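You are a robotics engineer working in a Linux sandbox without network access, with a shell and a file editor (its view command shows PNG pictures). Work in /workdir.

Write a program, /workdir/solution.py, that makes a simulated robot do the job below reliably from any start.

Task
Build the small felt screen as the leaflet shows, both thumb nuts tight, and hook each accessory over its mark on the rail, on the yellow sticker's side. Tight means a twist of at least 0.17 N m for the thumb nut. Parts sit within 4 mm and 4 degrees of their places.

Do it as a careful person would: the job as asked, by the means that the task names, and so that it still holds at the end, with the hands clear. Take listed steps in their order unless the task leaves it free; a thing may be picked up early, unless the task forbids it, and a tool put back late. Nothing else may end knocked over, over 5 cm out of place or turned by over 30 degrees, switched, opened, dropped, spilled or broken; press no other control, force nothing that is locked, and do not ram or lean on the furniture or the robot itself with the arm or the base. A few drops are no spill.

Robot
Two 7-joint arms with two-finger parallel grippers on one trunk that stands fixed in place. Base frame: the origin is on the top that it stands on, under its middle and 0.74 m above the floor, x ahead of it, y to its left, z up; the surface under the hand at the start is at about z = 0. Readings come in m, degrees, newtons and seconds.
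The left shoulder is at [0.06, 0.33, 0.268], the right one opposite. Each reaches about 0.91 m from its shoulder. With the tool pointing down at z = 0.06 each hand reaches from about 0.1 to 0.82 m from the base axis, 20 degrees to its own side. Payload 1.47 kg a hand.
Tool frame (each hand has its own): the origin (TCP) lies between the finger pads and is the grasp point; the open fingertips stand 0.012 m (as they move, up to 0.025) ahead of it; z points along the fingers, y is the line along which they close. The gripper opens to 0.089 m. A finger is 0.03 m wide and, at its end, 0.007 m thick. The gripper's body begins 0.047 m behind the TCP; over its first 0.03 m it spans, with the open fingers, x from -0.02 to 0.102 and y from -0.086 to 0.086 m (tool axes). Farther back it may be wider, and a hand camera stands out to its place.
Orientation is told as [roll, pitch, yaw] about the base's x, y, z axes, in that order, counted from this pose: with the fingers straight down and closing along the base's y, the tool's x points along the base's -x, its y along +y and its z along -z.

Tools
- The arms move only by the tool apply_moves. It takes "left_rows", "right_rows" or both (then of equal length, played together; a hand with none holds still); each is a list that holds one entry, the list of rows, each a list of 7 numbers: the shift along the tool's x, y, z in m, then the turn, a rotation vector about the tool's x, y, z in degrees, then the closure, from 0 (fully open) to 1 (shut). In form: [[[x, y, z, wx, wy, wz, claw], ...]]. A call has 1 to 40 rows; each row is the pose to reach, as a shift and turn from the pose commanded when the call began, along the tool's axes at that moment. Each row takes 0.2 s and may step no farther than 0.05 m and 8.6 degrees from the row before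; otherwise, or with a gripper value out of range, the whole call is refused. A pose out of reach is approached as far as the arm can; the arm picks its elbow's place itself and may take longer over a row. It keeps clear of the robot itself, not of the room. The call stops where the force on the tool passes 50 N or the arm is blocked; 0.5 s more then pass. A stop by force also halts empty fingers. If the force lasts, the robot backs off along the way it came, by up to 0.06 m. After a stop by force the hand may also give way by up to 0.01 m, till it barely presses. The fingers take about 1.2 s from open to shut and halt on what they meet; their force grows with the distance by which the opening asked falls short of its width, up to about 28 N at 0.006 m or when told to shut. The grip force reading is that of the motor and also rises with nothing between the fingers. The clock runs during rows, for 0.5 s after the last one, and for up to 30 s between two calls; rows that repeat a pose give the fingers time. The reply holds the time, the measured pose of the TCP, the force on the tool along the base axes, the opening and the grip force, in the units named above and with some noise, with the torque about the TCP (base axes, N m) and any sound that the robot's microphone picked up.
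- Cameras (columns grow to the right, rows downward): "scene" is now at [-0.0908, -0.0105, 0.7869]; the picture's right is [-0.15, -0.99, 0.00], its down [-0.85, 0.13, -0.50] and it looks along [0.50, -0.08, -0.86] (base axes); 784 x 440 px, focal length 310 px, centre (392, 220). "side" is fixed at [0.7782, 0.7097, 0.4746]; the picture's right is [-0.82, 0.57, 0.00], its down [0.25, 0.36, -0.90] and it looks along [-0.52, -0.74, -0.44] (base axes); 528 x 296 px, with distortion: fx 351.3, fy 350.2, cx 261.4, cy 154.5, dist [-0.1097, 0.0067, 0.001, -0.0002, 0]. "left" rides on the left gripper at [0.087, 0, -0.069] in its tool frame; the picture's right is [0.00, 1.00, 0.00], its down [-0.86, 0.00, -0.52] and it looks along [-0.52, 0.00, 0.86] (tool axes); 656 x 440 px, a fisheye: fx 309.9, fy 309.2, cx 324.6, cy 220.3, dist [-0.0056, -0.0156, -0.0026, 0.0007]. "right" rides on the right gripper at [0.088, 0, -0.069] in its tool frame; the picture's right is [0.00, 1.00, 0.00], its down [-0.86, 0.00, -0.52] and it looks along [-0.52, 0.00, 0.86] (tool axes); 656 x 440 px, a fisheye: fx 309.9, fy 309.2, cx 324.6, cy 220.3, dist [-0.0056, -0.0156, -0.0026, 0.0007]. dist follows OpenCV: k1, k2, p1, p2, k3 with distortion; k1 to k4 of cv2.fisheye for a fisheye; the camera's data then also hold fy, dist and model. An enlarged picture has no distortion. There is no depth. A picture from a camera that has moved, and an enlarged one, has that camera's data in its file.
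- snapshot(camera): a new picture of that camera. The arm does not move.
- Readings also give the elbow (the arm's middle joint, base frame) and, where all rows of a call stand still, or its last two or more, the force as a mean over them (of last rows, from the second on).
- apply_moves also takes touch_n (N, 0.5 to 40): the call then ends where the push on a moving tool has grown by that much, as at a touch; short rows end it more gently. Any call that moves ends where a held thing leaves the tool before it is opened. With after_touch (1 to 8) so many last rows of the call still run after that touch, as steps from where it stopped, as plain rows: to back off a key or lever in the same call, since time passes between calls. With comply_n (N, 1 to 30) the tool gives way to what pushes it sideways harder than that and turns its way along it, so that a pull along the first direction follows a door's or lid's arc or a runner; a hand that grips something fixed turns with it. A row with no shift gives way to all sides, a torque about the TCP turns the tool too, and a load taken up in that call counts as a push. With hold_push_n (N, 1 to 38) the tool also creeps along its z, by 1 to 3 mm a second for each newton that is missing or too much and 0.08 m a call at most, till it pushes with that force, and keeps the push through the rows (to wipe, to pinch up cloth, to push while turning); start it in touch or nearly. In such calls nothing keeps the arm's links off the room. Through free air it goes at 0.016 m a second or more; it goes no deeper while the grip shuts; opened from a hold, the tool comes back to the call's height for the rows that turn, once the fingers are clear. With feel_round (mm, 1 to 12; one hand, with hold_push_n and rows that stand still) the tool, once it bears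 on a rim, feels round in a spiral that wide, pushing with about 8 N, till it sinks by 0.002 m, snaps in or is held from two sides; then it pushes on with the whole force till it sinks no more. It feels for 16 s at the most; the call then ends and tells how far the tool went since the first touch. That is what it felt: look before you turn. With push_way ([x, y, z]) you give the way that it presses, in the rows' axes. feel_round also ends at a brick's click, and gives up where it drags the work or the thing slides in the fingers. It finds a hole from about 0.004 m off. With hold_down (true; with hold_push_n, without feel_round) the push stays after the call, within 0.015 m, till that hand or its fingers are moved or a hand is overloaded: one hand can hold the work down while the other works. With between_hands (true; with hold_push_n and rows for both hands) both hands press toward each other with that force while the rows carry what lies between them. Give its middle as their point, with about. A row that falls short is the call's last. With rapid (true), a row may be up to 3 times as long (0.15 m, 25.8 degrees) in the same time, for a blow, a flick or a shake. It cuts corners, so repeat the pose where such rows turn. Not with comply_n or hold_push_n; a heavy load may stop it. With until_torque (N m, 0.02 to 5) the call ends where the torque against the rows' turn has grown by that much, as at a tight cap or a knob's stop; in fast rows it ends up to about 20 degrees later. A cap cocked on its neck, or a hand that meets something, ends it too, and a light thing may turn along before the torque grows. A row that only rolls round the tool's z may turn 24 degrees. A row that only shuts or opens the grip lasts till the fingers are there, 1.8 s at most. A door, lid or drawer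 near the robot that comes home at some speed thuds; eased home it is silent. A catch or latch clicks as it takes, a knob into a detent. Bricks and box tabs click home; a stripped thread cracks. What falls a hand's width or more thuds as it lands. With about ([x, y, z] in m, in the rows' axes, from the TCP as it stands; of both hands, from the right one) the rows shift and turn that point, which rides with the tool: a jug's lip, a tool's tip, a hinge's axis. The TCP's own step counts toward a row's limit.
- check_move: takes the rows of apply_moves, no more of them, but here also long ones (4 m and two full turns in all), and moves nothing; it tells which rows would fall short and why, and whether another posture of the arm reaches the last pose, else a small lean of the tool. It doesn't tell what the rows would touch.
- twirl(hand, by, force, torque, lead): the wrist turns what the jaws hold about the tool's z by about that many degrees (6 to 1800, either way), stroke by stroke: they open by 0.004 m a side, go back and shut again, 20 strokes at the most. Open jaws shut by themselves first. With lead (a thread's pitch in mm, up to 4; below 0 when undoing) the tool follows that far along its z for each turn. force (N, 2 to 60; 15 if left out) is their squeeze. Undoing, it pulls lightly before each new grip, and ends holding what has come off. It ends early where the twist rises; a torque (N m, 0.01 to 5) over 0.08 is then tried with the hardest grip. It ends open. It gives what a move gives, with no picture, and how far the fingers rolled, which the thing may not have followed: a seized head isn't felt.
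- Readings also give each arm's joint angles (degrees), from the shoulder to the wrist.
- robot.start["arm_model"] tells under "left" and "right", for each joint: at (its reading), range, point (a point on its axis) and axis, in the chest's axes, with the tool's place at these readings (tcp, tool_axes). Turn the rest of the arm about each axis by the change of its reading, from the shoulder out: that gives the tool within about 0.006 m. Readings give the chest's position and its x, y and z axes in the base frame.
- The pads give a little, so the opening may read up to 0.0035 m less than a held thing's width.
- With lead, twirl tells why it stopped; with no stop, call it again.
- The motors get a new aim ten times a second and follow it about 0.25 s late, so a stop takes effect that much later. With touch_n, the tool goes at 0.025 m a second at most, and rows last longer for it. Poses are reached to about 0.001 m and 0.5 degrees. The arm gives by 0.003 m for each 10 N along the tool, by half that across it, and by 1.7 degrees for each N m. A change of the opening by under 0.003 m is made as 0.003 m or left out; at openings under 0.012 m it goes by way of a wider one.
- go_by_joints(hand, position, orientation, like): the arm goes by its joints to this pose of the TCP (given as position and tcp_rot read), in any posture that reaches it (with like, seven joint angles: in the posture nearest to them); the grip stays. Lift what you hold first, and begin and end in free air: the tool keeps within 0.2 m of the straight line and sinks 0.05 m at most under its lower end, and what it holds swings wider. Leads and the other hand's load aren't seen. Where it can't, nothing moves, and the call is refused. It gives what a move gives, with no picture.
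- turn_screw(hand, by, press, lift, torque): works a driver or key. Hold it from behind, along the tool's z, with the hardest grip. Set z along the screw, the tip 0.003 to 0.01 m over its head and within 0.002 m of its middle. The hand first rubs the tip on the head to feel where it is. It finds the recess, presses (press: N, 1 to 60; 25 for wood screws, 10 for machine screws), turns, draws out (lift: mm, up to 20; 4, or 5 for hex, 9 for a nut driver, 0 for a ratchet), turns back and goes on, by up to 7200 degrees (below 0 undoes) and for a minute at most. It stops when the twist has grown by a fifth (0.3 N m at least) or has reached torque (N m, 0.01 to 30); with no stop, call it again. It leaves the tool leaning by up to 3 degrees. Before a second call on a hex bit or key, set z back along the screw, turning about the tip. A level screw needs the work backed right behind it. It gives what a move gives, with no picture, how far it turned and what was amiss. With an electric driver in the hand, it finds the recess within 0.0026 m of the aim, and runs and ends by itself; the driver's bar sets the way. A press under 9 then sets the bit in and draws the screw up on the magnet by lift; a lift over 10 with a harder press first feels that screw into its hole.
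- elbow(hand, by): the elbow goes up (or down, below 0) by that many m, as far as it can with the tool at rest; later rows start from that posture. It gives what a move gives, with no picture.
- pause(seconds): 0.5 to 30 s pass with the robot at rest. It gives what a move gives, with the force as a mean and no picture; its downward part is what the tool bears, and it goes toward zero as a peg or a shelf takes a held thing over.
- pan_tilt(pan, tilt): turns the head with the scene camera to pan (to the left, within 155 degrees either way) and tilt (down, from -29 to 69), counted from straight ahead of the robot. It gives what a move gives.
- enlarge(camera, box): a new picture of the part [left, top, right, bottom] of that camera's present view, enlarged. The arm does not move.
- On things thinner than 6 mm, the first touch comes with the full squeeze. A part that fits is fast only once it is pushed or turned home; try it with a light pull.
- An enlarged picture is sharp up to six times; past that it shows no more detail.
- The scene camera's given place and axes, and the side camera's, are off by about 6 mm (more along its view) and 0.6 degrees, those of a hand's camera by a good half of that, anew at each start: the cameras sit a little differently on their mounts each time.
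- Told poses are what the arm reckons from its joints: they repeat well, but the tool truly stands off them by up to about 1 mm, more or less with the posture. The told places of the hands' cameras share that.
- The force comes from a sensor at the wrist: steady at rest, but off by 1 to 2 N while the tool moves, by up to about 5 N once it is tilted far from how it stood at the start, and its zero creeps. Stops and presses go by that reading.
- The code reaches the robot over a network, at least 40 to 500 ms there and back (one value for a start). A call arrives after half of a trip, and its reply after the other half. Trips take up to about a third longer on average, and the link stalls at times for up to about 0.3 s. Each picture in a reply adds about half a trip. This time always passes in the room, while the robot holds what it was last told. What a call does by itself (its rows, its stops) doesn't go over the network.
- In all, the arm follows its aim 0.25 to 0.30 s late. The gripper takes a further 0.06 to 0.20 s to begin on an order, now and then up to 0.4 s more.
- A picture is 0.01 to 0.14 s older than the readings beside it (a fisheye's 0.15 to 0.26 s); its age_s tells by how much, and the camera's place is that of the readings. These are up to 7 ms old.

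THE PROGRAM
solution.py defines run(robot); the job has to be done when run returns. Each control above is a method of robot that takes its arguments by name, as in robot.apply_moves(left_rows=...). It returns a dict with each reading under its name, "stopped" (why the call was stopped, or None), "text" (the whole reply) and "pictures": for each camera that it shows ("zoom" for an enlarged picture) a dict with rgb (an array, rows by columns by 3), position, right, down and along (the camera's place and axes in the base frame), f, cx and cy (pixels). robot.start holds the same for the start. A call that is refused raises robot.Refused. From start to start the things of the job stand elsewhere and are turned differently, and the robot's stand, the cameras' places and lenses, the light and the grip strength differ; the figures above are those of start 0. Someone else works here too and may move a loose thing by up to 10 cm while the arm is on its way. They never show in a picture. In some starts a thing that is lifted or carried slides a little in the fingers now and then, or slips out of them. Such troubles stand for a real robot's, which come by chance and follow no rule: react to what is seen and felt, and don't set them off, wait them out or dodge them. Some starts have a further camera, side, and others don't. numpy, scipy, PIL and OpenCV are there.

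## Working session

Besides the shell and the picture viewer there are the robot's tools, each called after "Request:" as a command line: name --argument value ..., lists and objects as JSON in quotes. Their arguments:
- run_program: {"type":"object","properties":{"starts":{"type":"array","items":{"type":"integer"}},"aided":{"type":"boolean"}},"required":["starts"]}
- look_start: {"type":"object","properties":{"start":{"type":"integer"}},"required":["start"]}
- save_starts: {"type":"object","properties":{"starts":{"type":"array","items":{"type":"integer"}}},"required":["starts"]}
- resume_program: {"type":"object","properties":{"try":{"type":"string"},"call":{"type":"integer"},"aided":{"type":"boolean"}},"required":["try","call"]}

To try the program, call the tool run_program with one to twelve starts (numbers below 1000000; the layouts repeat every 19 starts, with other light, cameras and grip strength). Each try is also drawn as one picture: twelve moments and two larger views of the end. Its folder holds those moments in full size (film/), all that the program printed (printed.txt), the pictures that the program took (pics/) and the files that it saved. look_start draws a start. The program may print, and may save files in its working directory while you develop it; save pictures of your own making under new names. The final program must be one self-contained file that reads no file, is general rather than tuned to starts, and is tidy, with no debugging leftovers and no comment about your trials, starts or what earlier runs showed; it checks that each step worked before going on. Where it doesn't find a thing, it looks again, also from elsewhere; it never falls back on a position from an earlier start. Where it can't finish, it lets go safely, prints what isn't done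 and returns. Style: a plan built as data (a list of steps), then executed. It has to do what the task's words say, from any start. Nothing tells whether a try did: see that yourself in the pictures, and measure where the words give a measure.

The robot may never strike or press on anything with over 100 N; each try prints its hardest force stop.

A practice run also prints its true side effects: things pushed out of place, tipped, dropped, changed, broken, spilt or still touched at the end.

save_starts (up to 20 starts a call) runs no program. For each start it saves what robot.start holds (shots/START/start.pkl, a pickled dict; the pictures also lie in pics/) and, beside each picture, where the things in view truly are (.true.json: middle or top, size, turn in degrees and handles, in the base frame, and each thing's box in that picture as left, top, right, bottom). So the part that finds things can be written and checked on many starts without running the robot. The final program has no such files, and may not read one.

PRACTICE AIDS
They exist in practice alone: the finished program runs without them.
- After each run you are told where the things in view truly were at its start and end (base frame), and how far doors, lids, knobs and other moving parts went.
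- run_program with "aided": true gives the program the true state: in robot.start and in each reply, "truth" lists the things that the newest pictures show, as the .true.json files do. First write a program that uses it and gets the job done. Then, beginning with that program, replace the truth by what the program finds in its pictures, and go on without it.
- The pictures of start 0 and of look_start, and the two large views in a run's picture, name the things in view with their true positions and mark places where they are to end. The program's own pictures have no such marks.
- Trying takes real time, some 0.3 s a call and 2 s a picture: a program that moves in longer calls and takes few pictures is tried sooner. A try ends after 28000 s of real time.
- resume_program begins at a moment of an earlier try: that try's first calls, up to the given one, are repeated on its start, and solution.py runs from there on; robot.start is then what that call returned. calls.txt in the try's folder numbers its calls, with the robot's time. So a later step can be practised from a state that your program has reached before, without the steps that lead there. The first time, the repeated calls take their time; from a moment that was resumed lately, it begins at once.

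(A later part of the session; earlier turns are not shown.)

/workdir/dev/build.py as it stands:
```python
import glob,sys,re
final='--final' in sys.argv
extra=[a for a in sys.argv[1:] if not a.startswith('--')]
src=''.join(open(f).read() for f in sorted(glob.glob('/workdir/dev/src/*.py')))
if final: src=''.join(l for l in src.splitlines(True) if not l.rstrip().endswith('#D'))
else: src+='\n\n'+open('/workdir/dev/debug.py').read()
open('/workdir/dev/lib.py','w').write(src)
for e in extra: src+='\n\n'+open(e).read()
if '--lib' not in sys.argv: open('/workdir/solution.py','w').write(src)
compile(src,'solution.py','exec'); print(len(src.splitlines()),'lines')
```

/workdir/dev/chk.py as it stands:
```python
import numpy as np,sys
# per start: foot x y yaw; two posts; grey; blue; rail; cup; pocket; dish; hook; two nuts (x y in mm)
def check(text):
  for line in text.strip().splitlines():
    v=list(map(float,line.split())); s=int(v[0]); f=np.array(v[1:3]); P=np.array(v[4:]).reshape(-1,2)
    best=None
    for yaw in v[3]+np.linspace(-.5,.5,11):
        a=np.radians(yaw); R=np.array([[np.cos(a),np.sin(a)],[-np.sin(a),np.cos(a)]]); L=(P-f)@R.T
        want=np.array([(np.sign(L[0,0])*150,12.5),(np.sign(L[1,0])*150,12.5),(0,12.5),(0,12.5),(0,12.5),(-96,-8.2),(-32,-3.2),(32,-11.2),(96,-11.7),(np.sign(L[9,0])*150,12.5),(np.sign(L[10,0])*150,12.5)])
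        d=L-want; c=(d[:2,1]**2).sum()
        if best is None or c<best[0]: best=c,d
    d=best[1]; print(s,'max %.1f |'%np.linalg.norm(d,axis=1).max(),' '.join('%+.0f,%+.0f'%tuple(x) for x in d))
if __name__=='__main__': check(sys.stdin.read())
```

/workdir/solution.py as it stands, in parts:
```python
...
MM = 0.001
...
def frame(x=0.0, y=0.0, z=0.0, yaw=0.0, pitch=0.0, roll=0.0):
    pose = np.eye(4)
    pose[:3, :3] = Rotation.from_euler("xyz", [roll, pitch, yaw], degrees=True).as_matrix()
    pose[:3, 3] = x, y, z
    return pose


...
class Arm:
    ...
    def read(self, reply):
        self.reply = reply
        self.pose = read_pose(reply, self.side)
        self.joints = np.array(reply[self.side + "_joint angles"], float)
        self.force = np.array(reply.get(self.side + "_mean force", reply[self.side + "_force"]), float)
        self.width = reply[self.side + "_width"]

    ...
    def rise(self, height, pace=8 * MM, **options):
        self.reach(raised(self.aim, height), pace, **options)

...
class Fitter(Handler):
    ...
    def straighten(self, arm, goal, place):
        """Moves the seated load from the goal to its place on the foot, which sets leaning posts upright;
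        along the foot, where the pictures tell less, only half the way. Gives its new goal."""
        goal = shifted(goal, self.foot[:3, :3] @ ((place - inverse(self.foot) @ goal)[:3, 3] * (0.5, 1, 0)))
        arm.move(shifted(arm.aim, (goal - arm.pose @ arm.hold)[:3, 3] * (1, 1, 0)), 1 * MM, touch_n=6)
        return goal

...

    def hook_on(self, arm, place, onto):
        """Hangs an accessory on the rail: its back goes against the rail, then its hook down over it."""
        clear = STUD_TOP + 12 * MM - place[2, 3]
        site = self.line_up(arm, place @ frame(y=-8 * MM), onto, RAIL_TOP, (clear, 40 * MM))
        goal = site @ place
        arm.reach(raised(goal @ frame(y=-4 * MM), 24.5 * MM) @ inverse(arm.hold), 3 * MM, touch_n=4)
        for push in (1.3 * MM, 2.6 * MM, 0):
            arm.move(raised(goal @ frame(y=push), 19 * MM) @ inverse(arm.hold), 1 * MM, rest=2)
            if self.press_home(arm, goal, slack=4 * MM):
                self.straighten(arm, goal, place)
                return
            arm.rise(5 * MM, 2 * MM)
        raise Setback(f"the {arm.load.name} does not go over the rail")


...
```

```bash
cd /workdir && grep -n "def straighten" -A26 solution.py; grep -n "straighten(" solution.py; grep -n "def line_up" -A42 solution.py; grep -n "def site" -A32 solution.py; grep -n "def on_screen" -A5 solution.py; grep -n "def confirm" -A32 solution.py
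```

```text
1927:    def straighten(self, arm, goal, place):
1928-        """Moves the seated load from the goal to its place on the foot, which sets leaning posts upright;
1929-        along the foot, where the pictures tell less, only half the way. Gives its new goal."""
1930-        goal = shifted(goal, self.foot[:3, :3] @ ((place - inverse(self.foot) @ goal)[:3, 3] * (0.5, 1, 0)))
1931-        arm.move(shifted(arm.aim, (goal - arm.pose @ arm.hold)[:3, 3] * (1, 1, 0)), 1 * MM, touch_n=6)
1932-        return goal
1933-
1934-    def feel_in(self, arm, goal, slack=2.5 * MM):
1935-        """Lowers the load into its opening, feeling round where it bears on the rim."""
1936-        for width in (2, 3, 4, None):
1937-            if self.press_home(arm, goal, 4 if width == 2 else 7, slack):
1938-                return
1939-            if width:
1940-                arm.play(np.zeros((3, 6)), hold_push_n=8, feel_round=width)
1941-        raise Setback(f"the {arm.load.name} does not go in")
1942-
1943-    def peck(self, arm, pose, point, offsets):
1944-        """Lowers the load's point into an opening whose mouth it touches at the pose, trying
1945-        one offset (mm, in the foot's axes) after the other. Gives the shift that let it in."""
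1946-        point = carry(arm.hold, point)
1947-        for offset in offsets:
1948-            shift = self.foot[:3, :2] @ offset * MM
1949-            arm.steer(raised(shifted(pose, shift), 2.5 * MM) @ inverse(arm.hold), point, rest=3, touch_n=3)
1950-            free, above = arm.force[2], arm.aim
1951-            for step in range(1, 7):
1952-                arm.move(raised(above, -1.1 * MM * step), rest=3)
1953-                if arm.force[2] - free > 0.6:
1927:    def straighten(self, arm, goal, place):
2014:        self.straighten(arm, goal, place)
2023:                return self.tighten(arm, self.straighten(arm, goal, place))
2057:                self.straighten(arm, goal, place)
1909:    def line_up(self, arm, place, onto, mouth, heights):
1910-        """Comes down over the place by stages, measuring at each; gives what measure gives."""
1911-        site = self.foot
1912-        for height in heights:
1913-            arm.steer(raised(site @ place, height) @ inverse(arm.hold), arm.hold[:3, 3], 4 * MM, touch_n=5)
1914-            site = self.measure(arm, onto, [frame(*place[:2, 3], mouth)])
1915-        return site
1916-
1917-    def press_home(self, arm, goal, force=4, slack=2.5 * MM):
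1918-        """Lowers the load till it bears, and tells whether it then is as low as the goal."""
1919-        def left_over():
1920-            return (arm.pose @ arm.hold - goal)[2, 3]
1921-
1922-        arm.move(raised(arm.aim, -left_over() - 4 * MM), 1 * MM, rest=0, touch_n=force)
1923-        if slack < left_over() < slack + 9 * MM:
1924-            self.check_hold(arm, [arm.photograph(self.covers)])
1925-        return left_over() < slack
1926-
1927-    def straighten(self, arm, goal, place):
1928-        """Moves the seated load from the goal to its place on the foot, which sets leaning posts upright;
1929-        along the foot, where the pictures tell less, only half the way. Gives its new goal."""
1930-        goal = shifted(goal, self.foot[:3, :3] @ ((place - inverse(self.foot) @ goal)[:3, 3] * (0.5, 1, 0)))
1931-        arm.move(shifted(arm.aim, (goal - arm.pose @ arm.hold)[:3, 3] * (1, 1, 0)), 1 * MM, touch_n=6)
1932-        return goal
1933-
1934-    def feel_in(self, arm, goal, slack=2.5 * MM):
1935-        """Lowers the load into its opening, feeling round where it bears on the rim."""
1936-        for width in (2, 3, 4, None):
1937-            if self.press_home(arm, goal, 4 if width == 2 else 7, slack):
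1938-                return
1939-            if width:
1940-                arm.play(np.zeros((3, 6)), hold_push_n=8, feel_round=width)
1941-        raise Setback(f"the {arm.load.name} does not go in")
1942-
1943-    def peck(self, arm, pose, point, offsets):
1944-        """Lowers the load's point into an opening whose mouth it touches at the pose, trying
1945-        one offset (mm, in the foot's axes) after the other. Gives the shift that let it in."""
1946-        point = carry(arm.hold, point)
1947-        for offset in offsets:
1948-            shift = self.foot[:3, :2] @ offset * MM
1949-            arm.steer(raised(shifted(pose, shift), 2.5 * MM) @ inverse(arm.hold), point, rest=3, touch_n=3)
1950-            free, above = arm.force[2], arm.aim
1951-            for step in range(1, 7):
1889:    def site(self, pictures, onto, mouths):
1890-        """The foot's pose as told by the parts round the mouths (poses in its axes), which have a little play."""
1891-        pivot = frame(*np.mean([mouth[:3, 3] for mouth in mouths], axis=0))
1892-        self.locate_foot(pictures, pivot)
1893-        if onto == "foot":
1894-            return self.foot
1895-        shape = self.group_shape({name: place for name, place in self.built.items() if onto in name and (
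1896-            onto == "rail" or any(abs(place[0, 3] - mouth[0, 3]) < 0.02 for mouth in mouths))})
1897-        if onto == "post" and "rail" in self.built:
1898-            shape = shape.above(RAIL_TOP)
1899-        pose = best_fit(pictures, shape, self.leanings(), (1.3, 1.1, 0.3, 0.4, 0.25, 0.4), 2.5 * MM, pivot)
1900-        return frame(*(pose @ pivot)[:3, 3], heading(pose)) @ inverse(pivot)
1901-
1902-    def measure(self, arm, onto, mouths):
1903-        """Looks at the load and at the mouths that it has to enter, and gives their site."""
1904-        pictures = [arm.photograph(self.covers, (self.foot @ mouth)[:3, 3], 45 * MM) for mouth in mouths]
1905-        pictures.append(arm.photograph(self.covers))
1906-        self.check_hold(arm, pictures)
1907-        return self.site(pictures, onto, mouths)
1908-
1909-    def line_up(self, arm, place, onto, mouth, heights):
1910-        """Comes down over the place by stages, measuring at each; gives what measure gives."""
1911-        site = self.foot
1912-        for height in heights:
1913-            arm.steer(raised(site @ place, height) @ inverse(arm.hold), arm.hold[:3, 3], 4 * MM, touch_n=5)
1914-            site = self.measure(arm, onto, [frame(*place[:2, 3], mouth)])
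1915-        return site
1916-
1917-    def press_home(self, arm, goal, force=4, slack=2.5 * MM):
1918-        """Lowers the load till it bears, and tells whether it then is as low as the goal."""
1919-        def left_over():
1920-            return (arm.pose @ arm.hold - goal)[2, 3]
1921-
1846:def on_screen(x, z):
1847-    """A pose in the plane of the screen, from mm along the foot and above the table."""
1848-    return frame(x * MM, 12.5 * MM, z * MM)
1849-
1850-
1851-def spread(pose, axis):
2214:    def confirm(self, step, turn):
2215-        """Checks by picture that the part sits at its place, in doubt also from another side.
2216-        Only what hangs on the rail is free to sit a little off."""
2217-        arm, thing, pictures = self.last_try.arm, self.occupant(step), []
2218-        thing.pose, yaw = self.foot @ step.place, heading(arm.pose @ FINGERS_DOWN) + turn
2219-        self.park(self.other(arm))
2220-        sight, hangs = frame(*thing.sights.mean(0)), step.onto == "rail"
2221-        for side in (0, 90):
2222-            pictures += self.close_views(arm, thing, yaw + side) + [arm.photograph(self.covers)]
2223-            site = self.site(pictures, "rail" if hangs else "foot", [step.place @ sight])
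2224-            places = spread(site @ step.place, "x") if hangs else [foot @ step.place for foot in self.leanings()]
2225-            pose = best_fit(pictures, thing.shape, places, (2, 2, 0.5, 3, 0.3, 1), 4 * MM, sight)
2226-            offset = lengths(carry(pose - places[0], sight[:3, 3]))
2227-            if likeness(pictures, thing.shape, pose) > 0.35 and not (hangs and offset > 3 * MM):
2228-                return
2229-        raise self.lose(thing, "does not sit at its place")
2230-
2231-    def install(self, step, tries):
2232-        """Sets the step's part at its place and lets go. One that is still held from a failed
2233-        try gets a second try, and is then put down for a fresh grip."""
2234-        arm = next((arm for arm in self.arms if arm.load), None)
2235-        if arm and (tries % 2 == 0 or self.things["foot"].lost or not self.last_try.fitting):
2236-            self.put_aside(arm)
2237-            arm = None
2238-        arm = arm or self.fetch(step)
2239-        thing, obstacles = arm.load, self.obstacles()
2240-        rise = self.free_height(carry(self.foot @ step.place, thing.shape.skin), obstacles)
2241-        goal = min(self.goals(step, thing), key=lambda goal: self.effort(
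2242-            arm, goal @ inverse(arm.hold), arm.width + 13 * MM, obstacles, rise + 20 * MM))
2243-        arm.berths.append(goal)
2244-        self.travel(arm, raised(goal @ inverse(arm.hold), rise))
2245-        step.method(self, arm, inverse(self.foot) @ goal, step.onto)
2246-        self.regroup(thing, self.built, step.place)
```

```bash
cd /workdir && sed -n 2093,2301p solution.py
```

```text
class Builder(Fitter):
    """Carries out steps, and sets things right after a setback."""

    def parts_for(self, step):
        return [thing for thing in self.things.values()
                if thing.name.endswith(step.part) and thing.name not in self.built]

    def goals(self, step, thing):
        return [self.foot @ step.place @ frame(yaw=turn) for turn in thing.turns]

    def finished_screen(self):
        return [(thing.shape, self.foot @ step.place) for step in PLAN for thing in self.parts_for(step)[:1]]

    def find_again(self, group):
        """Looks for a lost group and, if it has come apart, for each of its members."""
        members = [self.things[name] for name in group]
        if self.locate(group, members[0].rests if len(members) == 1 else [frame()]) or group is self.built:
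            return
        for thing in members if len(members) > 1 else []:
            self.regroup(thing, {}, frame())
            self.locate(self.group_of(thing), thing.rests)
        for thing in members:
            thing.lost &= bool(thing.grips)

    def find_lost(self):
        """Looks for all that is lost, and then for loose parts that a find may have pushed aside."""
        sought = self.lost()
        for group in list(self.groups):
            if self.things[leader(group)].lost:
                self.find_again(group)
        if self.things["foot"].lost:
            raise Mishap("the screen is not to be seen")
        for found, other in itertools.product(sought, self.loose()):
            if not found.lost and other not in sought and found.gap_to(other.shape, other.pose) < 2 * MM:
                self.locate(self.group_of(other), other.rests)

    def put_aside(self, arm):
        """Sets the load on a free spot of the table, as nearly upright as the grip allows."""
        obstacles = self.obstacles()
        for rest in arm.load.rests:
            if tilt(rest @ inverse(arm.hold)) > 110:
                for spot in self.free_spots(arm.load, rest, arm.pose[:3, 3], self.finished_screen())[:400]:
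                    if self.effort(arm, spot @ inverse(arm.hold), arm.width + 13 * MM, obstacles) < 3:
                        return self.set_down(arm, spot)
        raise Setback(f"there is no room to put the {arm.load.name} down")

    def is_handy(self, step, thing, spot, grips):
        """Whether it is easy to fit the thing from the spot or, if it lies there, to take it by one of the grips."""
        if tilt(spot) < 1:
            return self.choose(thing, spot, self.goals(step, thing), True).cost < 4
        obstacles = self.obstacles([thing])
        return any(self.effort(arm, spot @ grip.pose, grip.opening, obstacles) < 2
                   for grip in grips for arm in self.arms)

    def detour(self, step, thing):
        """The easiest way to move the thing to a handy spot, and as nearly upright as one move allows."""
        middle = (thing.pose + self.foot @ step.place)[:3, 3] / 2
        worst = 1 if tilt(thing.pose) < 10 else max(tilt(thing.pose) + 20, 95)
        for rest in thing.rests:
            if tilt(rest) < worst and thing.usable_grips([thing.pose, rest]):
                onward = [grip for better in thing.rests if tilt(better) < tilt(rest) - 30
                          for _, grip in thing.usable_grips([rest, better])[:4]]
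                spots = (spot for spot in self.free_spots(thing, rest, middle, self.finished_screen())[:180:3]
                         if self.is_handy(step, thing, spot, onward))
                choice = self.choose(thing, thing.pose, list(itertools.islice(spots, 12)), False)
                if choice.arm:
                    return choice
        return Choice()

    def easiest(self, step, things):
        """The easiest next move for one of the things: to its place, or first to a better spot."""
        direct = cheapest(self.choose(thing, thing.pose, self.goals(step, thing), True) for thing in things)
        detour = cheapest(self.detour(step, thing) for thing in things if direct.cost > 6)
        return cheapest([direct, replace(detour, cost=detour.cost + 4)])

    def clearings(self, step, things):
        """Ways to move a later step's part off one of the things, each with the cost of what follows."""
        for later in PLAN:
            for other in self.parts_for(later):
                if later.part != step.part and not other.lost and any(
                        lengths((other.pose - thing.pose)[:2, 3]) < 0.16 for thing in things):
                    pose, other.pose = other.pose, None
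                    rest = self.easiest(step, things).cost
                    other.pose = pose
                    move = self.detour(later, other) if rest < np.inf else Choice()
                    yield replace(move, cost=move.cost + rest + 1)

    def is_in_the_way(self, step, thing):
        """Whether one of two like parts lies where the other would have to go."""
        return any(thing.gap_to(thing.shape, raised(self.foot @ step.place, height)) < 10 * MM for height in (0, 0.03))

    def fetch(self, step):
        """Takes the step's part, and gives the arm that holds it. A part that can't be fitted with
        any grip that reaches it is first freed, set down elsewhere or turned upright."""
        for _ in range(6):
            self.find_lost()
            things = [thing for thing in self.parts_for(step) if not thing.lost]
            if not things:
                raise Mishap(f"the {step.part} is not to be seen")
            things = [thing for thing in things if self.is_in_the_way(step, thing)] or things
            choice = self.easiest(step, things)
            if choice.cost > 11:
                choice = cheapest([choice, *self.clearings(step, things)])
            if choice.arm:
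                self.take(choice)
                if choice.fitting:
                    return choice.arm
                self.set_down(choice.arm, choice.goal)
            else:
                lift = cheapest(self.choose(thing, thing.pose, [raised(thing.pose, 0.1)], False)
                                for thing in things if tilt(thing.pose) > 45)
                if not lift.arm:
                    break
                self.take(lift)
                self.put_aside(self.hand_over(lift.arm))
        raise Setback(f"the {step.part} is out of reach")

    def occupant(self, step):
        """The part that has been set at the step's place, if any."""
        return next((self.things[name] for name, place in self.built.items() if place is step.place), None)

    def confirm(self, step, turn):
        """Checks by picture that the part sits at its place, in doubt also from another side.
        Only what hangs on the rail is free to sit a little off."""
        arm, thing, pictures = self.last_try.arm, self.occupant(step), []
        thing.pose, yaw = self.foot @ step.place, heading(arm.pose @ FINGERS_DOWN) + turn
        self.park(self.other(arm))
        sight, hangs = frame(*thing.sights.mean(0)), step.onto == "rail"
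        for side in (0, 90):
            pictures += self.close_views(arm, thing, yaw + side) + [arm.photograph(self.covers)]
            site = self.site(pictures, "rail" if hangs else "foot", [step.place @ sight])
            places = spread(site @ step.place, "x") if hangs else [foot @ step.place for foot in self.leanings()]
            pose = best_fit(pictures, thing.shape, places, (2, 2, 0.5, 3, 0.3, 1), 4 * MM, sight)
            offset = lengths(carry(pose - places[0], sight[:3, 3]))
            if likeness(pictures, thing.shape, pose) > 0.35 and not (hangs and offset > 3 * MM):
                return
        raise self.lose(thing, "does not sit at its place")

    def install(self, step, tries):
        """Sets the step's part at its place and lets go. One that is still held from a failed
        try gets a second try, and is then put down for a fresh grip."""
        arm = next((arm for arm in self.arms if arm.load), None)
        if arm and (tries % 2 == 0 or self.things["foot"].lost or not self.last_try.fitting):
            self.put_aside(arm)
            arm = None
        arm = arm or self.fetch(step)
        thing, obstacles = arm.load, self.obstacles()
        rise = self.free_height(carry(self.foot @ step.place, thing.shape.skin), obstacles)
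        goal = min(self.goals(step, thing), key=lambda goal: self.effort(
            arm, goal @ inverse(arm.hold), arm.width + 13 * MM, obstacles, rise + 20 * MM))
        arm.berths.append(goal)
        self.travel(arm, raised(goal @ inverse(arm.hold), rise))
        step.method(self, arm, inverse(self.foot) @ goal, step.onto)
        self.regroup(thing, self.built, step.place)
        self.release(arm)

    def back_off(self):
        """Lifts a hand that is low clear, with its load if it has one."""
        for arm in self.arms:
            if arm.pose[2, 3] < 0.3 or (arm.closure == 1 and not arm.load):
                (self.withdraw if arm.load else self.release)(arm)

    def perform(self, step):
        """Tries a step till it works, and tells whether it did."""
        for tries in range(ATTEMPTS):
            try:
                if tries:
                    self.back_off()
                if self.occupant(step):
                    self.find_lost()
                    self.confirm(step, 135 * tries)
                else:
                    self.install(step, tries)
                    self.confirm(step, 0)
                return True
            except Setback as setback:
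                print(f"{step}: {setback}")
                if not isinstance(setback, Mishap):
                    self.failures[self.last_try.thing, self.last_try.arm].append(self.last_try.hand)
        return False

    def finish(self):
        """Frees both hands and takes them out of the way."""
        for arm in self.arms:
            for action in (self.free_hand, self.park):
                try:
                    action(arm)
                except Setback as setback:
                    print(setback)

    def free_hand(self, arm):
        if arm.load:
            self.withdraw(arm)
            self.put_aside(arm)
        elif arm.pose[2, 3] < 0.3:
            self.release(arm)


def run(robot):
    builder, to_do = Builder(robot), list(PLAN)
    try:
        builder.survey()
        while to_do and builder.perform(to_do[0]):
            to_do.pop(0)
    except Setback as setback:
        print(setback)
    builder.finish()
    for step in to_do:
        print(f"not done: {step}")
```

```bash
cd /workdir && grep -ln "def hook_on" dev/src/*.py && python3 - <<'EOF'
import glob
p=[f for f in glob.glob('/workdir/dev/src/*.py') if 'def hook_on' in open(f).read()][0]
s=open(p).read()
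old='''        """Hangs an accessory on the rail: its back goes against the rail, then its hook down over it."""'''
new='''        """Hangs an accessory on the rail: its back goes against the rail, then its hook down over it.
        It is left a little to the sticker's side, to allow for its swinging in when let go."""'''
assert s.count(old)==1; s=s.replace(old,new)
old='''                self.straighten(arm, goal, place)
                return
            arm.rise(5 * MM, 2 * MM)'''
new='''                self.straighten(arm, goal, place @ frame(y=-1 * MM))
                return
            arm.rise(5 * MM, 2 * MM)'''
assert s.count(old)==1; s=s.replace(old,new)
open(p,'w').write(s)
EOF
python3 dev/build.py --final && cp solution.py dev/final_v9.py && diff dev/final_v8.py solution.py; awk 'length>120' solution.py; python3 -c "import solution; print('imports')"; uptime; nproc
```

```text
dev/src/70_job.py
2302 lines
2049c2049,2050
<         """Hangs an accessory on the rail: its back goes against the rail, then its hook down over it."""
---
>         """Hangs an accessory on the rail: its back goes against the rail, then its hook down over it.
>         It is left a little to the sticker's side, to allow for its swinging in when let go."""
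2057c2058
<                 self.straighten(arm, goal, place)
---
>                 self.straighten(arm, goal, place @ frame(y=-1 * MM))
imports
 00:25:15 up 22:14,  0 users,  load average: 0.00, 0.10, 0.78
2
```

Request:
run_program --starts '[193,194,195,196,197,198,199,200,201,202]' --aided false

```text
start 193: the program ran to its end; ended at 2083 s after 1206 calls; force stops 0; side effects: none; picture: runs/053_start193/film.png
truly, at the start (base frame, m): screen foot middle [0.28, -0.033, 0.016], turned -94.0 degrees; grooved post middle [0.359, -0.45, 0.101], turned -59.0 degrees; grooved post middle [0.419, -0.415, 0.101], turned -59.0 degrees; grey felt panel middle [0.305, -0.294, 0.045], turned -1.0 degrees; blue felt panel middle [0.306, -0.246, 0.045], turned -1.0 degrees; top rail middle [0.433, -0.036, 0.007], turned -91.0 degrees; pen cup middle [0.4, 0.192, 0.047], turned -36.0 degrees; card pocket middle [0.532, 0.366, 0.034], turned -173.0 degrees; clip dish middle [0.4, 0.388, 0.027], turned 157.0 degrees; headset hook middle [0.505, 0.02, 0.037], turned 11.0 degrees; thumb nut middle [0.145, 0.288, 0.011], turned 39.0 degrees; thumb nut middle [0.136, 0.096, 0.011], turned -179.0 degrees; panel holder middle [0.305, -0.27, 0.014], turned -91.0 degrees; leaflet middle [0.644, -0.006, 0.133], turned -88.0 degrees; post holder middle [0.389, -0.433, 0.014], turned -59.0 degrees
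truly, at the end (base frame, m): screen foot middle [0.28, -0.033, 0.016], turned -94.0 degrees; grooved post middle [0.303, 0.115, 0.099], turned -95.0 degrees; grooved post middle [0.28, -0.183, 0.099], turned -95.0 degrees; grey felt panel middle [0.292, -0.034, 0.065], turned -94.0 degrees; blue felt panel middle [0.292, -0.034, 0.131], turned -94.0 degrees; top rail middle [0.291, -0.033, 0.172], turned -94.0 degrees; pen cup middle [0.279, 0.063, 0.135], turned -94.0 degrees; card pocket middle [0.279, 0.0, 0.148], turned -94.0 degrees; clip dish middle [0.267, -0.063, 0.155], turned -94.0 degrees; headset hook middle [0.262, -0.128, 0.145], turned -94.0 degrees; thumb nut middle [0.28, -0.183, 0.19], turned -40.0 degrees; thumb nut middle [0.302, 0.115, 0.19], turned 63.0 degrees
nut at +150 mm along the foot: the right hand fell short (stopped in row 10 (right hand): the arm was blocked (forearm on something outside); the commanded pose is now the measured one)

start 194: the program ran to its end; ended at 1496 s after 934 calls; force stops 0; side effects: none; picture: runs/053_start194/film.png
truly, at the start (base frame, m): screen foot middle [0.207, -0.043, 0.016], turned 119.0 degrees; grooved post middle [0.365, -0.422, 0.101], turned -103.0 degrees; grooved post middle [0.433, -0.438, 0.101], turned -103.0 degrees; grey felt panel middle [0.482, -0.326, 0.045], turned 16.0 degrees; blue felt panel middle [0.469, -0.28, 0.045], turned 16.0 degrees; top rail middle [0.389, 0.043, 0.007], turned -93.0 degrees; pen cup middle [0.307, 0.288, 0.047], turned 118.0 degrees; card pocket middle [0.131, 0.198, 0.034], turned -174.0 degrees; clip dish middle [0.426, 0.413, 0.027], turned -7.0 degrees; headset hook middle [0.468, 0.216, 0.037], turned -149.0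 degrees; thumb nut middle [0.45, -0.054, 0.011], turned 105.0 degrees; thumb nut middle [0.501, 0.046, 0.011], turned 127.0 degrees; panel holder middle [0.476, -0.303, 0.014], turned -74.0 degrees; leaflet middle [0.648, 0.084, 0.133], turned -90.0 degrees; post holder middle [0.399, -0.43, 0.014], turned -103.0 degrees
truly, at the end (base frame, m): screen foot middle [0.207, -0.043, 0.016], turned 119.0 degrees; grooved post middle [0.269, -0.18, 0.099], turned -62.0 degrees; grooved post middle [0.123, 0.082, 0.099], turned 118.0 degrees; grey felt panel middle [0.196, -0.049, 0.065], turned 119.0 degrees; blue felt panel middle [0.197, -0.049, 0.131], turned 119.0 degrees; top rail middle [0.197, -0.05, 0.172], turned 119.0 degrees; pen cup middle [0.26, -0.124, 0.135], turned 119.0 degrees; card pocket middle [0.225, -0.071, 0.148], turned 119.0 degrees; clip dish middle [0.201, -0.011, 0.155], turned 119.0 degrees; headset hook middle [0.169, 0.045, 0.145], turned 119.0 degrees; thumb nut middle [0.123, 0.082, 0.19], turned -8.0 degrees; thumb nut middle [0.269, -0.18, 0.19], turned -83.0 degrees

start 195: the program ran to its end; ended at 1841 s after 1211 calls; force stops 0; side effects: none; picture: runs/053_start195/film.png
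truly, at the start (base frame, m): screen foot middle [0.347, -0.035, 0.016], turned -93.0 degrees; grooved post middle [0.268, -0.439, 0.101], turned -99.0 degrees; grooved post middle [0.337, -0.45, 0.101], turned -99.0 degrees; grey felt panel middle [0.408, -0.367, 0.045], turned -6.0 degrees; blue felt panel middle [0.413, -0.319, 0.045], turned -6.0 degrees; top rail middle [0.435, -0.05, 0.007], turned -90.0 degrees; pen cup middle [0.443, 0.309, 0.047], turned 146.0 degrees; card pocket middle [0.557, 0.295, 0.034], turned -99.0 degrees; clip dish middle [0.107, 0.081, 0.027], turned 132.0 degrees; headset hook middle [0.335, 0.335, 0.037], turned -16.0 degrees; thumb nut middle [0.249, 0.204, 0.011], turned -163.0 degrees; thumb nut middle [0.367, 0.255, 0.011], turned 54.0 degrees; leaflet middle [0.621, 0.007, 0.133], turned -106.0 degrees; panel holder middle [0.411, -0.343, 0.014], turned -96.0 degrees; post holder middle [0.302, -0.444, 0.014], turned -99.0 degrees
truly, at the end (base frame, m): screen foot middle [0.347, -0.035, 0.016], turned -93.0 degrees; grooved post middle [0.35, -0.186, 0.099], turned 86.0 degrees; grooved post middle [0.368, 0.113, 0.099], turned 86.0 degrees; grey felt panel middle [0.359, -0.036, 0.065], turned -93.0 degrees; blue felt panel middle [0.359, -0.036, 0.131], turned -93.0 degrees; top rail middle [0.36, -0.035, 0.172], turned -93.0 degrees; pen cup middle [0.347, 0.062, 0.135], turned -93.0 degrees; card pocket middle [0.348, -0.002, 0.148], turned -93.0 degrees; clip dish middle [0.335, -0.066, 0.155], turned -93.0 degrees; headset hook middle [0.331, -0.131, 0.145], turned -93.0 degrees; thumb nut middle [0.368, 0.113, 0.19], turned 171.0 degrees; thumb nut middle [0.349, -0.186, 0.19], turned 92.0 degrees
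clip dish at +32 mm along the foot: the clip dish slipped out of the fingers

start 196: the program ran to its end; ended at 1467 s after 887 calls; force stops 0; side effects: none; picture: runs/053_start196/film.png
truly, at the start (base frame, m): screen foot middle [0.231, -0.066, 0.016], turned -98.0 degrees; grooved post middle [0.261, -0.436, 0.101], turned -61.0 degrees; grooved post middle [0.322, -0.402, 0.101], turned -61.0 degrees; grey felt panel middle [0.395, -0.322, 0.045], turned 0.0 degrees; blue felt panel middle [0.395, -0.274, 0.045], turned 0.0 degrees; top rail middle [0.435, -0.098, 0.007], turned -127.0 degrees; pen cup middle [0.29, 0.381, 0.047], turned 19.0 degrees; card pocket middle [0.483, 0.359, 0.034], turned 53.0 degrees; clip dish middle [0.251, 0.268, 0.027], turned -118.0 degrees; headset hook middle [0.445, 0.162, 0.037], turned 175.0 degrees; thumb nut middle [0.36, 0.407, 0.011], turned 75.0 degrees; thumb nut middle [0.435, 0.075, 0.011], turned -122.0 degrees; panel holder middle [0.395, -0.298, 0.014], turned -90.0 degrees; leaflet middle [0.664, -0.009, 0.133], turned -89.0 degrees
truly, at the end (base frame, m): screen foot middle [0.231, -0.066, 0.016], turned -98.0 degrees; grooved post middle [0.221, -0.215, 0.099], turned -99.0 degrees; grooved post middle [0.265, 0.081, 0.099], turned -99.0 degrees; grey felt panel middle [0.244, -0.067, 0.065], turned 82.0 degrees; blue felt panel middle [0.243, -0.067, 0.131], turned 82.0 degrees; top rail middle [0.243, -0.067, 0.172], turned -98.0 degrees; pen cup middle [0.238, 0.03, 0.135], turned -98.0 degrees; card pocket middle [0.233, -0.034, 0.148], turned -98.0 degrees; clip dish middle [0.216, -0.096, 0.155], turned -98.0 degrees; headset hook middle [0.207, -0.16,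 0.145], turned -98.0 degrees; thumb nut middle [0.264, 0.081, 0.19], turned 101.0 degrees; thumb nut middle [0.22, -0.215, 0.19], turned -143.0 degrees

start 197: the program ran to its end; ended at 1611 s after 821 calls; force stops 0; side effects: none; picture: runs/053_start197/film.png
truly, at the start (base frame, m): screen foot middle [0.272, -0.054, 0.016], turned 61.0 degrees; grooved post middle [0.251, -0.404, 0.101], turned -105.0 degrees; grooved post middle [0.319, -0.422, 0.101], turned -105.0 degrees; grey felt panel middle [0.462, -0.337, 0.045], turned -4.0 degrees; blue felt panel middle [0.465, -0.289, 0.045], turned -4.0 degrees; top rail middle [0.446, -0.059, 0.007], turned -90.0 degrees; pen cup middle [0.435, 0.181, 0.047], turned 127.0 degrees; card pocket middle [0.306, 0.275, 0.034], turned -138.0 degrees; clip dish middle [0.324, 0.185, 0.027], turned 73.0 degrees; headset hook middle [0.58, 0.303, 0.037], turned 98.0 degrees; thumb nut middle [0.496, 0.088, 0.011], turned -137.0 degrees; thumb nut middle [0.403, 0.291, 0.011], turned 83.0 degrees; leaflet middle [0.639, -0.04, 0.133], turned -89.0 degrees; panel holder middle [0.464, -0.313, 0.014], turned -94.0 degrees; post holder middle [0.285, -0.413, 0.014], turned -105.0 degrees
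truly, at the end (base frame, m): screen foot middle [0.272, -0.054, 0.016], turned 61.0 degrees; grooved post middle [0.334, 0.083, 0.099], turned -120.0 degrees; grooved post middle [0.189, -0.179, 0.099], turned 60.0 degrees; grey felt panel middle [0.261, -0.048, 0.065], turned 61.0 degrees; blue felt panel middle [0.261, -0.048, 0.131], turned 61.0 degrees; top rail middle [0.26, -0.049, 0.172], turned 61.0 degrees; pen cup middle [0.23, -0.14, 0.135], turned 61.0 degrees; card pocket middle [0.258, -0.082, 0.148], turned 61.0 degrees; clip dish middle [0.296, -0.03, 0.155], turned 61.0 degrees; headset hook middle [0.327, 0.026, 0.145], turned 61.0 degrees; thumb nut middle [0.189, -0.179, 0.19], turned -43.0 degrees; thumb nut middle [0.334, 0.083, 0.19], turned -92.0 degrees

start 198: the program ran to its end; ended at 1849 s after 927 calls; force stops 0; side effects: none; picture: runs/053_start198/film.png
truly, at the start (base frame, m): screen foot middle [0.189, 0.04, 0.016], turned -99.0 degrees; grooved post middle [0.203, -0.301, 0.101], turned -122.0 degrees; grooved post middle [0.262, -0.338, 0.101], turned -122.0 degrees; grey felt panel middle [0.422, -0.227, 0.045], turned 1.0 degrees; blue felt panel middle [0.421, -0.179, 0.045], turned 1.0 degrees; top rail middle [0.515, 0.093, 0.007], turned 90.0 degrees; pen cup middle [0.337, 0.344, 0.047], turned -148.0 degrees; card pocket middle [0.384, 0.076, 0.034], turned -48.0 degrees; clip dish middle [0.242, 0.392, 0.027], turned -31.0 degrees; headset hook middle [0.359, 0.228, 0.037], turned 62.0 degrees; thumb nut middle [0.491, 0.4, 0.011], turned 89.0 degrees; thumb nut middle [0.334, 0.443, 0.011], turned 35.0 degrees; panel holder middle [0.422, -0.203, 0.014], turned -89.0 degrees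; leaflet middle [0.67, 0.09, 0.133], turned -92.0 degrees; post holder middle [0.233, -0.32, 0.014], turned -122.0 degrees
truly, at the end (base frame, m): screen foot middle [0.189, 0.04, 0.016], turned -99.0 degrees; grooved post middle [0.177, -0.109, 0.099], turned -100.0 degrees; grooved post middle [0.224, 0.186, 0.099], turned -100.0 degrees; grey felt panel middle [0.201, 0.038, 0.065], turned 81.0 degrees; blue felt panel middle [0.2, 0.039, 0.131], turned -99.0 degrees; top rail middle [0.2, 0.039, 0.172], turned -99.0 degrees; pen cup middle [0.198, 0.137, 0.135], turned -99.0 degrees; card pocket middle [0.192, 0.073, 0.148], turned -99.0 degrees; clip dish middle [0.173, 0.01, 0.155], turned -99.0 degrees; headset hook middle [0.162, -0.053, 0.145], turned -99.0 degrees; thumb nut middle [0.223, 0.186, 0.19], turned 57.0 degrees; thumb nut middle [0.176, -0.109, 0.19], turned -141.0 degrees
rail at +0 mm along the foot: the rail does not go in

start 199: the program ran to its end; ended at 2409 s after 1789 calls; force stops 0; side effects: none; picture: runs/053_start199/film.png
truly, at the start (base frame, m): screen foot middle [0.236, -0.055, 0.016], turned -120.0 degrees; grooved post middle [0.355, -0.441, 0.101], turned -114.0 degrees; grooved post middle [0.419, -0.47, 0.101], turned -114.0 degrees; grey felt panel middle [0.392, -0.334, 0.045], turned -10.0 degrees; blue felt panel middle [0.4, -0.287, 0.045], turned -10.0 degrees; top rail middle [0.468, -0.061, 0.007], turned -108.0 degrees; pen cup middle [0.511, 0.343, 0.047], turned 125.0 degrees; card pocket middle [0.27, 0.27, 0.034], turned -33.0 degrees; clip dish middle [0.179, 0.376, 0.027], turned -3.0 degrees; headset hook middle [0.42, 0.193, 0.037], turned -166.0 degrees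; thumb nut middle [0.231, 0.172, 0.011], turned -177.0 degrees; thumb nut middle [0.123, 0.191, 0.011], turned -63.0 degrees; panel holder middle [0.396, -0.311, 0.014], turned -100.0 degrees; leaflet middle [0.667, 0.0, 0.133], turned -88.0 degrees; post holder middle [0.387, -0.455, 0.014], turned -114.0 degrees
truly, at the end (base frame, m): screen foot middle [0.236, -0.055, 0.016], turned -120.0 degrees; grooved post middle [0.172, -0.191, 0.099], turned 59.0 degrees; grooved post middle [0.321, 0.068, 0.099], turned 59.0 degrees; grey felt panel middle [0.247, -0.061, 0.065], turned 60.0 degrees; blue felt panel middle [0.247, -0.061, 0.131], turned 60.0 degrees; top rail middle [0.248, -0.061, 0.172], turned -120.0 degrees; pen cup middle [0.279, 0.031, 0.135], turned -120.0 degrees; card pocket middle [0.251, -0.027, 0.148], turned -120.0 degrees; clip dish middle [0.212, -0.077, 0.155], turned -120.0 degrees; headset hook middle [0.18, -0.133, 0.145], turned -120.0 degrees; thumb nut middle [0.321, 0.068, 0.19], turned 44.0 degrees; thumb nut middle [0.172, -0.191, 0.19], turned -19.0 degrees
pen cup at -96 mm along the foot: the pen cup slipped out of the fingers

start 200: the program ran to its end; ended at 935 s after 657 calls; force stops 0; side effects: screen nut0 is still touched; picture: runs/053_start200/film.png
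truly, at the start (base frame, m): screen foot middle [0.185, -0.072, 0.016], turned -77.0 degrees; grooved post middle [0.185, -0.389, 0.101], turned -115.0 degrees; grooved post middle [0.248, -0.419, 0.101], turned -115.0 degrees; grey felt panel middle [0.395, -0.329, 0.045], turned 0.0 degrees; blue felt panel middle [0.395, -0.281, 0.045], turned 0.0 degrees; top rail middle [0.378, -0.037, 0.007], turned -96.0 degrees; pen cup middle [0.322, 0.187, 0.047], turned 147.0 degrees; card pocket middle [0.185, 0.162, 0.034], turned 110.0 degrees; clip dish middle [0.454, 0.195, 0.027], turned -55.0 degrees; headset hook middle [0.461, 0.06, 0.037], turned -13.0 degrees; thumb nut middle [0.472, -0.068, 0.011], turned -25.0 degrees; thumb nut middle [0.21, 0.401, 0.011], turned -89.0 degrees; panel holder middle [0.395, -0.305, 0.014], turned -90.0 degrees; leaflet middle [0.663, 0.003, 0.133], turned -89.0 degrees; post holder middle [0.216, -0.404, 0.014], turned -115.0 degrees
truly, at the end (base frame, m): screen foot middle [0.185, -0.072, 0.016], turned -77.0 degrees; grooved post middle [0.23, -0.216, 0.099], turned -77.0 degrees; grooved post middle [0.163, 0.077, 0.099], turned 103.0 degrees; grey felt panel middle [0.196, -0.069, 0.065], turned -77.0 degrees; blue felt panel middle [0.196, -0.069, 0.131], turned -77.0 degrees; top rail middle [0.197, -0.07, 0.172], turned -77.0 degrees; pen cup middle [0.322, 0.187, 0.047], turned 147.0 degrees; card pocket middle [0.185, 0.162, 0.034], turned 110.0 degrees; clip dish middle [0.454, 0.195, 0.027], turned -55.0 degrees; headset hook middle [0.461, 0.06, 0.037], turned -13.0 degrees; thumb nut middle [0.199, 0.709, 0.379], turned 42.0 degrees; thumb nut middle [0.21, 0.401, 0.011], turned -89.0 degrees
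nut at -150 mm along the foot: the left hand fell short (stopped in row 4 (left hand): the force on the tool changed by as much as was asked; the commanded pose now lies on the row's line, as far along as the tool got)
nut at -150 mm along the foot: the left hand fell short (stopped in row 10 (left hand): the force on the tool changed by as much as was asked; the commanded pose now lies on the row's line, as far along as the tool got)
nut at -150 mm along the foot: there is no room to put the first nut down
nut at -150 mm along the foot: the left hand fell short (stopped in row 10 (left hand): the force on the tool changed by as much as was asked; the commanded pose now lies on the row's line, as far along as the tool got)
nut at -150 mm along the foot: there is no room to put the first nut down
nut at -150 mm along the foot: the left hand fell short (stopped in row 10 (left hand): the force on the tool changed by as much as was asked; the commanded pose now lies on the row's line, as far along as the tool got)
nut at -150 mm along the foot: there is no room to put the first nut down
there is no room to put the first nut down
not done: nut at -150 mm along the foot
not done: nut at +150 mm along the foot
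not done: card pocket at -32 mm along the foot
not done: pen cup at -96 mm along the foot
not done: headset hook at +96 mm along the foot
not done: clip dish at +32 mm along the foot

start 201: the program ran to its end; ended at 1634 s after 996 calls; force stops 0; side effects: none; picture: runs/053_start201/film.png
truly, at the start (base frame, m): screen foot middle [0.371, -0.044, 0.016], turned -91.0 degrees; grooved post middle [0.227, -0.447, 0.101], turned -56.0 degrees; grooved post middle [0.285, -0.408, 0.101], turned -56.0 degrees; grey felt panel middle [0.502, -0.338, 0.045], turned 22.0 degrees; blue felt panel middle [0.484, -0.294, 0.045], turned 22.0 degrees; top rail middle [0.499, 0.052, 0.007], turned 81.0 degrees; pen cup middle [0.214, 0.353, 0.047], turned -88.0 degrees; card pocket middle [0.342, 0.219, 0.034], turned 137.0 degrees; clip dish middle [0.517, 0.292, 0.027], turned -123.0 degrees; headset hook middle [0.228, -0.096, 0.037], turned -123.0 degrees; thumb nut middle [0.086, 0.129, 0.011], turned -158.0 degrees; thumb nut middle [0.325, 0.305, 0.011], turned -59.0 degrees; panel holder middle [0.493, -0.316, 0.014], turned -68.0 degrees; leaflet middle [0.656, 0.007, 0.133], turned -89.0 degrees; post holder middle [0.256, -0.427, 0.014], turned -56.0 degrees
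truly, at the end (base frame, m): screen foot middle [0.371, -0.044, 0.016], turned -91.0 degrees; grooved post middle [0.379, -0.194, 0.099], turned -92.0 degrees; grooved post middle [0.387, 0.105, 0.099], turned -92.0 degrees; grey felt panel middle [0.383, -0.044, 0.065], turned -91.0 degrees; blue felt panel middle [0.383, -0.044, 0.131], turned -91.0 degrees; top rail middle [0.384, -0.044, 0.172], turned 89.0 degrees; pen cup middle [0.368, 0.053, 0.135], turned -91.0 degrees; card pocket middle [0.371, -0.012, 0.148], turned -91.0 degrees; clip dish middle [0.361, -0.076, 0.155], turned -91.0 degrees; headset hook middle [0.359, -0.14, 0.145], turned -91.0 degrees; thumb nut middle [0.379, -0.194, 0.19], turned -152.0 degrees; thumb nut middle [0.387, 0.105, 0.19], turned 40.0 degrees
pen cup at -96 mm along the foot: the pen cup slipped out of the fingers

start 202: the program ran to its end; ended at 1534 s after 903 calls; force stops 0; side effects: none; picture: runs/053_start202/film.png
truly, at the start (base frame, m): screen foot middle [0.18, -0.012, 0.016], turned -97.0 degrees; grooved post middle [0.428, -0.372, 0.101], turned -114.0 degrees; grooved post middle [0.492, -0.401, 0.101], turned -114.0 degrees; grey felt panel middle [0.363, -0.269, 0.045], turned -2.0 degrees; blue felt panel middle [0.365, -0.221, 0.045], turned -2.0 degrees; top rail middle [0.371, -0.012, 0.007], turned -92.0 degrees; pen cup middle [0.281, 0.227, 0.047], turned -44.0 degrees; card pocket middle [0.394, 0.224, 0.034], turned 70.0 degrees; clip dish middle [0.335, 0.328, 0.027], turned 123.0 degrees; headset hook middle [0.499, 0.341, 0.037], turned -12.0 degrees; thumb nut middle [0.204, 0.234, 0.011], turned -122.0 degrees; thumb nut middle [0.483, 0.088, 0.011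], turned 69.0 degrees; panel holder middle [0.364, -0.245, 0.014], turned -92.0 degrees; leaflet middle [0.67, -0.061, 0.133], turned -92.0 degrees
truly, at the end (base frame, m): screen foot middle [0.18, -0.012, 0.016], turned -97.0 degrees; grooved post middle [0.174, -0.163, 0.099], turned 82.0 degrees; grooved post middle [0.21, 0.135, 0.099], turned 83.0 degrees; grey felt panel middle [0.192, -0.014, 0.065], turned 83.0 degrees; blue felt panel middle [0.192, -0.014, 0.131], turned 83.0 degrees; top rail middle [0.192, -0.014, 0.172], turned 84.0 degrees; pen cup middle [0.184, 0.084, 0.135], turned -96.0 degrees; card pocket middle [0.181, 0.018, 0.148], turned -96.0 degrees; clip dish middle [0.166, -0.042, 0.155], turned -96.0 degrees; headset hook middle [0.158, -0.107, 0.145], turned -96.0 degrees; thumb nut middle [0.174, -0.163, 0.19], turned -28.0 degrees; thumb nut middle [0.21, 0.135, 0.19], turned -172.0 degrees
headset hook at +96 mm along the foot: the left hand fell short (out of reach)
headset hook at +96 mm along the foot: the left hand fell short (out of reach)
```

```bash
cd /workdir && python3 dev/chk.py <<'EOF'
193 280 -33 -94 303 115 280 -183 292 -34 292 -34 291 -33 279 63 279 0 267 -63 262 -128 280 -183 302 115
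194 207 -43 119 269 -180 123 82 196 -49 197 -49 197 -50 260 -124 225 -71 201 -11 169 45 123 82 269 -180
195 347 -35 -93 350 -186 368 113 359 -36 359 -36 360 -35 347 62 348 -2 335 -66 331 -131 368 113 349 -186
196 231 -66 -98 221 -215 265 81 244 -67 243 -67 243 -67 238 30 233 -34 216 -96 207 -160 264 81 220 -215
197 272 -54 61 334 83 189 -179 261 -48 261 -48 260 -49 230 -140 258 -82 296 -30 327 26 189 -179 334 83
198 189 40 -99 177 -109 224 186 201 38 200 39 200 39 198 137 192 73 173 10 162 -53 223 186 176 -109
199 236 -55 -120 172 -191 321 68 247 -61 247 -61 248 -61 279 31 251 -27 212 -77 180 -133 321 68 172 -191
201 371 -44 -91 379 -194 387 105 383 -44 383 -44 384 -44 368 53 371 -12 361 -76 359 -140 379 -194 387 105
202 180 -12 -97 174 -163 210 135 192 -14 192 -14 192 -14 184 84 181 18 166 -42 158 -107 174 -163 210 135
EOF
wc -l runs/053_start200/calls.txt; tail -n 75 runs/053_start200/calls.txt | cut -c1-210; ls runs/053_start200/pics | tail -12
```

```text
193 max 2.1 | +1,-1 -0,-1 +0,-0 +0,-0 -1,-2 +0,-0 -1,-0 -1,+1 +0,+1 -0,-1 +1,-2
194 max 2.2 | +0,-0 +0,+0 +0,+0 -0,-1 -1,-0 -1,+1 -1,+1 -1,+1 -1,+2 +0,+0 +0,-0
195 max 2.6 | +1,-1 +1,-0 +0,-0 +0,-0 -1,+0 -1,+2 -1,+2 -0,+1 +1,+1 +1,-0 +1,-2
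196 max 1.9 | -1,-0 -0,-1 -1,+1 -1,-0 -1,-0 +0,+1 +0,+0 -0,+1 +1,+2 -0,-2 -1,-1
197 max 3.3 | -0,-0 +0,-1 -0,+0 -0,+0 -1,+0 +0,+3 +1,+2 +1,+2 +1,+2 +0,-1 -0,-0
198 max 2.1 | -1,-1 +0,-1 +0,-0 -1,-1 -1,-1 -1,+2 -1,+1 +0,+0 +0,-0 +0,-2 -1,-2
199 max 2.6 | -0,-0 +1,-0 -0,+0 -0,+0 -1,+1 +0,+3 +0,+2 -1,+1 -0,+2 +1,-0 -0,-0
201 max 2.8 | -0,-1 +1,-0 -0,-1 -0,-1 -0,+0 -1,+3 +0,+2 +0,+2 +0,+2 -0,-1 +1,-0
202 max 2.2 | +1,-0 +0,-0 +1,-0 +1,-0 +1,-0 +0,+1 +2,+1 -1,+1 +1,+1 +1,-0 +0,-0
657 runs/053_start200/calls.txt
583 839.1 s check_move
584 839.3 s check_move
585 839.5 s check_move
586 839.6 s check_move
587 840.8 s go_by_joints
588 842.3 s go_by_joints
589 843.6 s go_by_joints
590 845.0 s go_by_joints
591 846.1 s apply_moves
592 847.6 s apply_moves
593 848.7 s apply_moves
594 849.8 s apply_moves
595 850.9 s apply_moves
596 851.1 s enlarge
597 851.3 s snapshot
598 854.1 s apply_moves
599 854.2 s enlarge
600 854.5 s snapshot
601 858.1 s apply_moves
602 859.8 s apply_moves
603 860.0 s snapshot
604 861.6 s apply_moves
605 863.1 s apply_moves
606 865.2 s apply_moves
607 865.4 s check_move
608 865.6 s check_move
609 865.8 s check_move
610 865.9 s check_move
611 867.1 s apply_moves
612 868.6 s apply_moves
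613 868.8 s enlarge
614 869.0 s snapshot
615 871.4 s apply_moves
616 872.5 s apply_moves
617 873.6 s apply_moves
618 873.8 s enlarge
619 874.1 s snapshot
620 877.7 s apply_moves
621 879.8 s apply_moves
622 885.3 s apply_moves
623 885.5 s check_move
624 885.6 s check_move
625 885.8 s check_move
626 886.0 s check_move
627 887.1 s go_by_joints
628 888.2 s apply_moves
629 889.7 s apply_moves
630 889.9 s enlarge
631 890.1 s snapshot
632 892.5 s apply_moves
633 892.7 s enlarge
634 893.0 s snapshot
635 896.8 s apply_moves
636 898.9 s apply_moves
637 904.5 s apply_moves
638 904.8 s check_move
639 904.9 s check_move
640 905.1 s check_move
641 905.3 s check_move
642 906.4 s go_by_joints
643 907.5 s apply_moves
644 909.0 s apply_moves
645 909.1 s enlarge
646 909.4 s snapshot
647 911.9 s apply_moves
648 912.1 s enlarge
649 912.3 s snapshot
650 916.1 s apply_moves
651 918.2 s apply_moves
652 924.1 s apply_moves
653 929.2 s go_by_joints
654 930.8 s go_by_joints
655 932.5 s go_by_joints
656 934.0 s go_by_joints
657 935.1 s apply_moves
684_zoom.json
684_zoom.png
685_left.json
685_left.png
696_zoom.json
696_zoom.png
697_left.json
697_left.png
699_zoom.json
699_zoom.png
700_left.json
700_left.png
```

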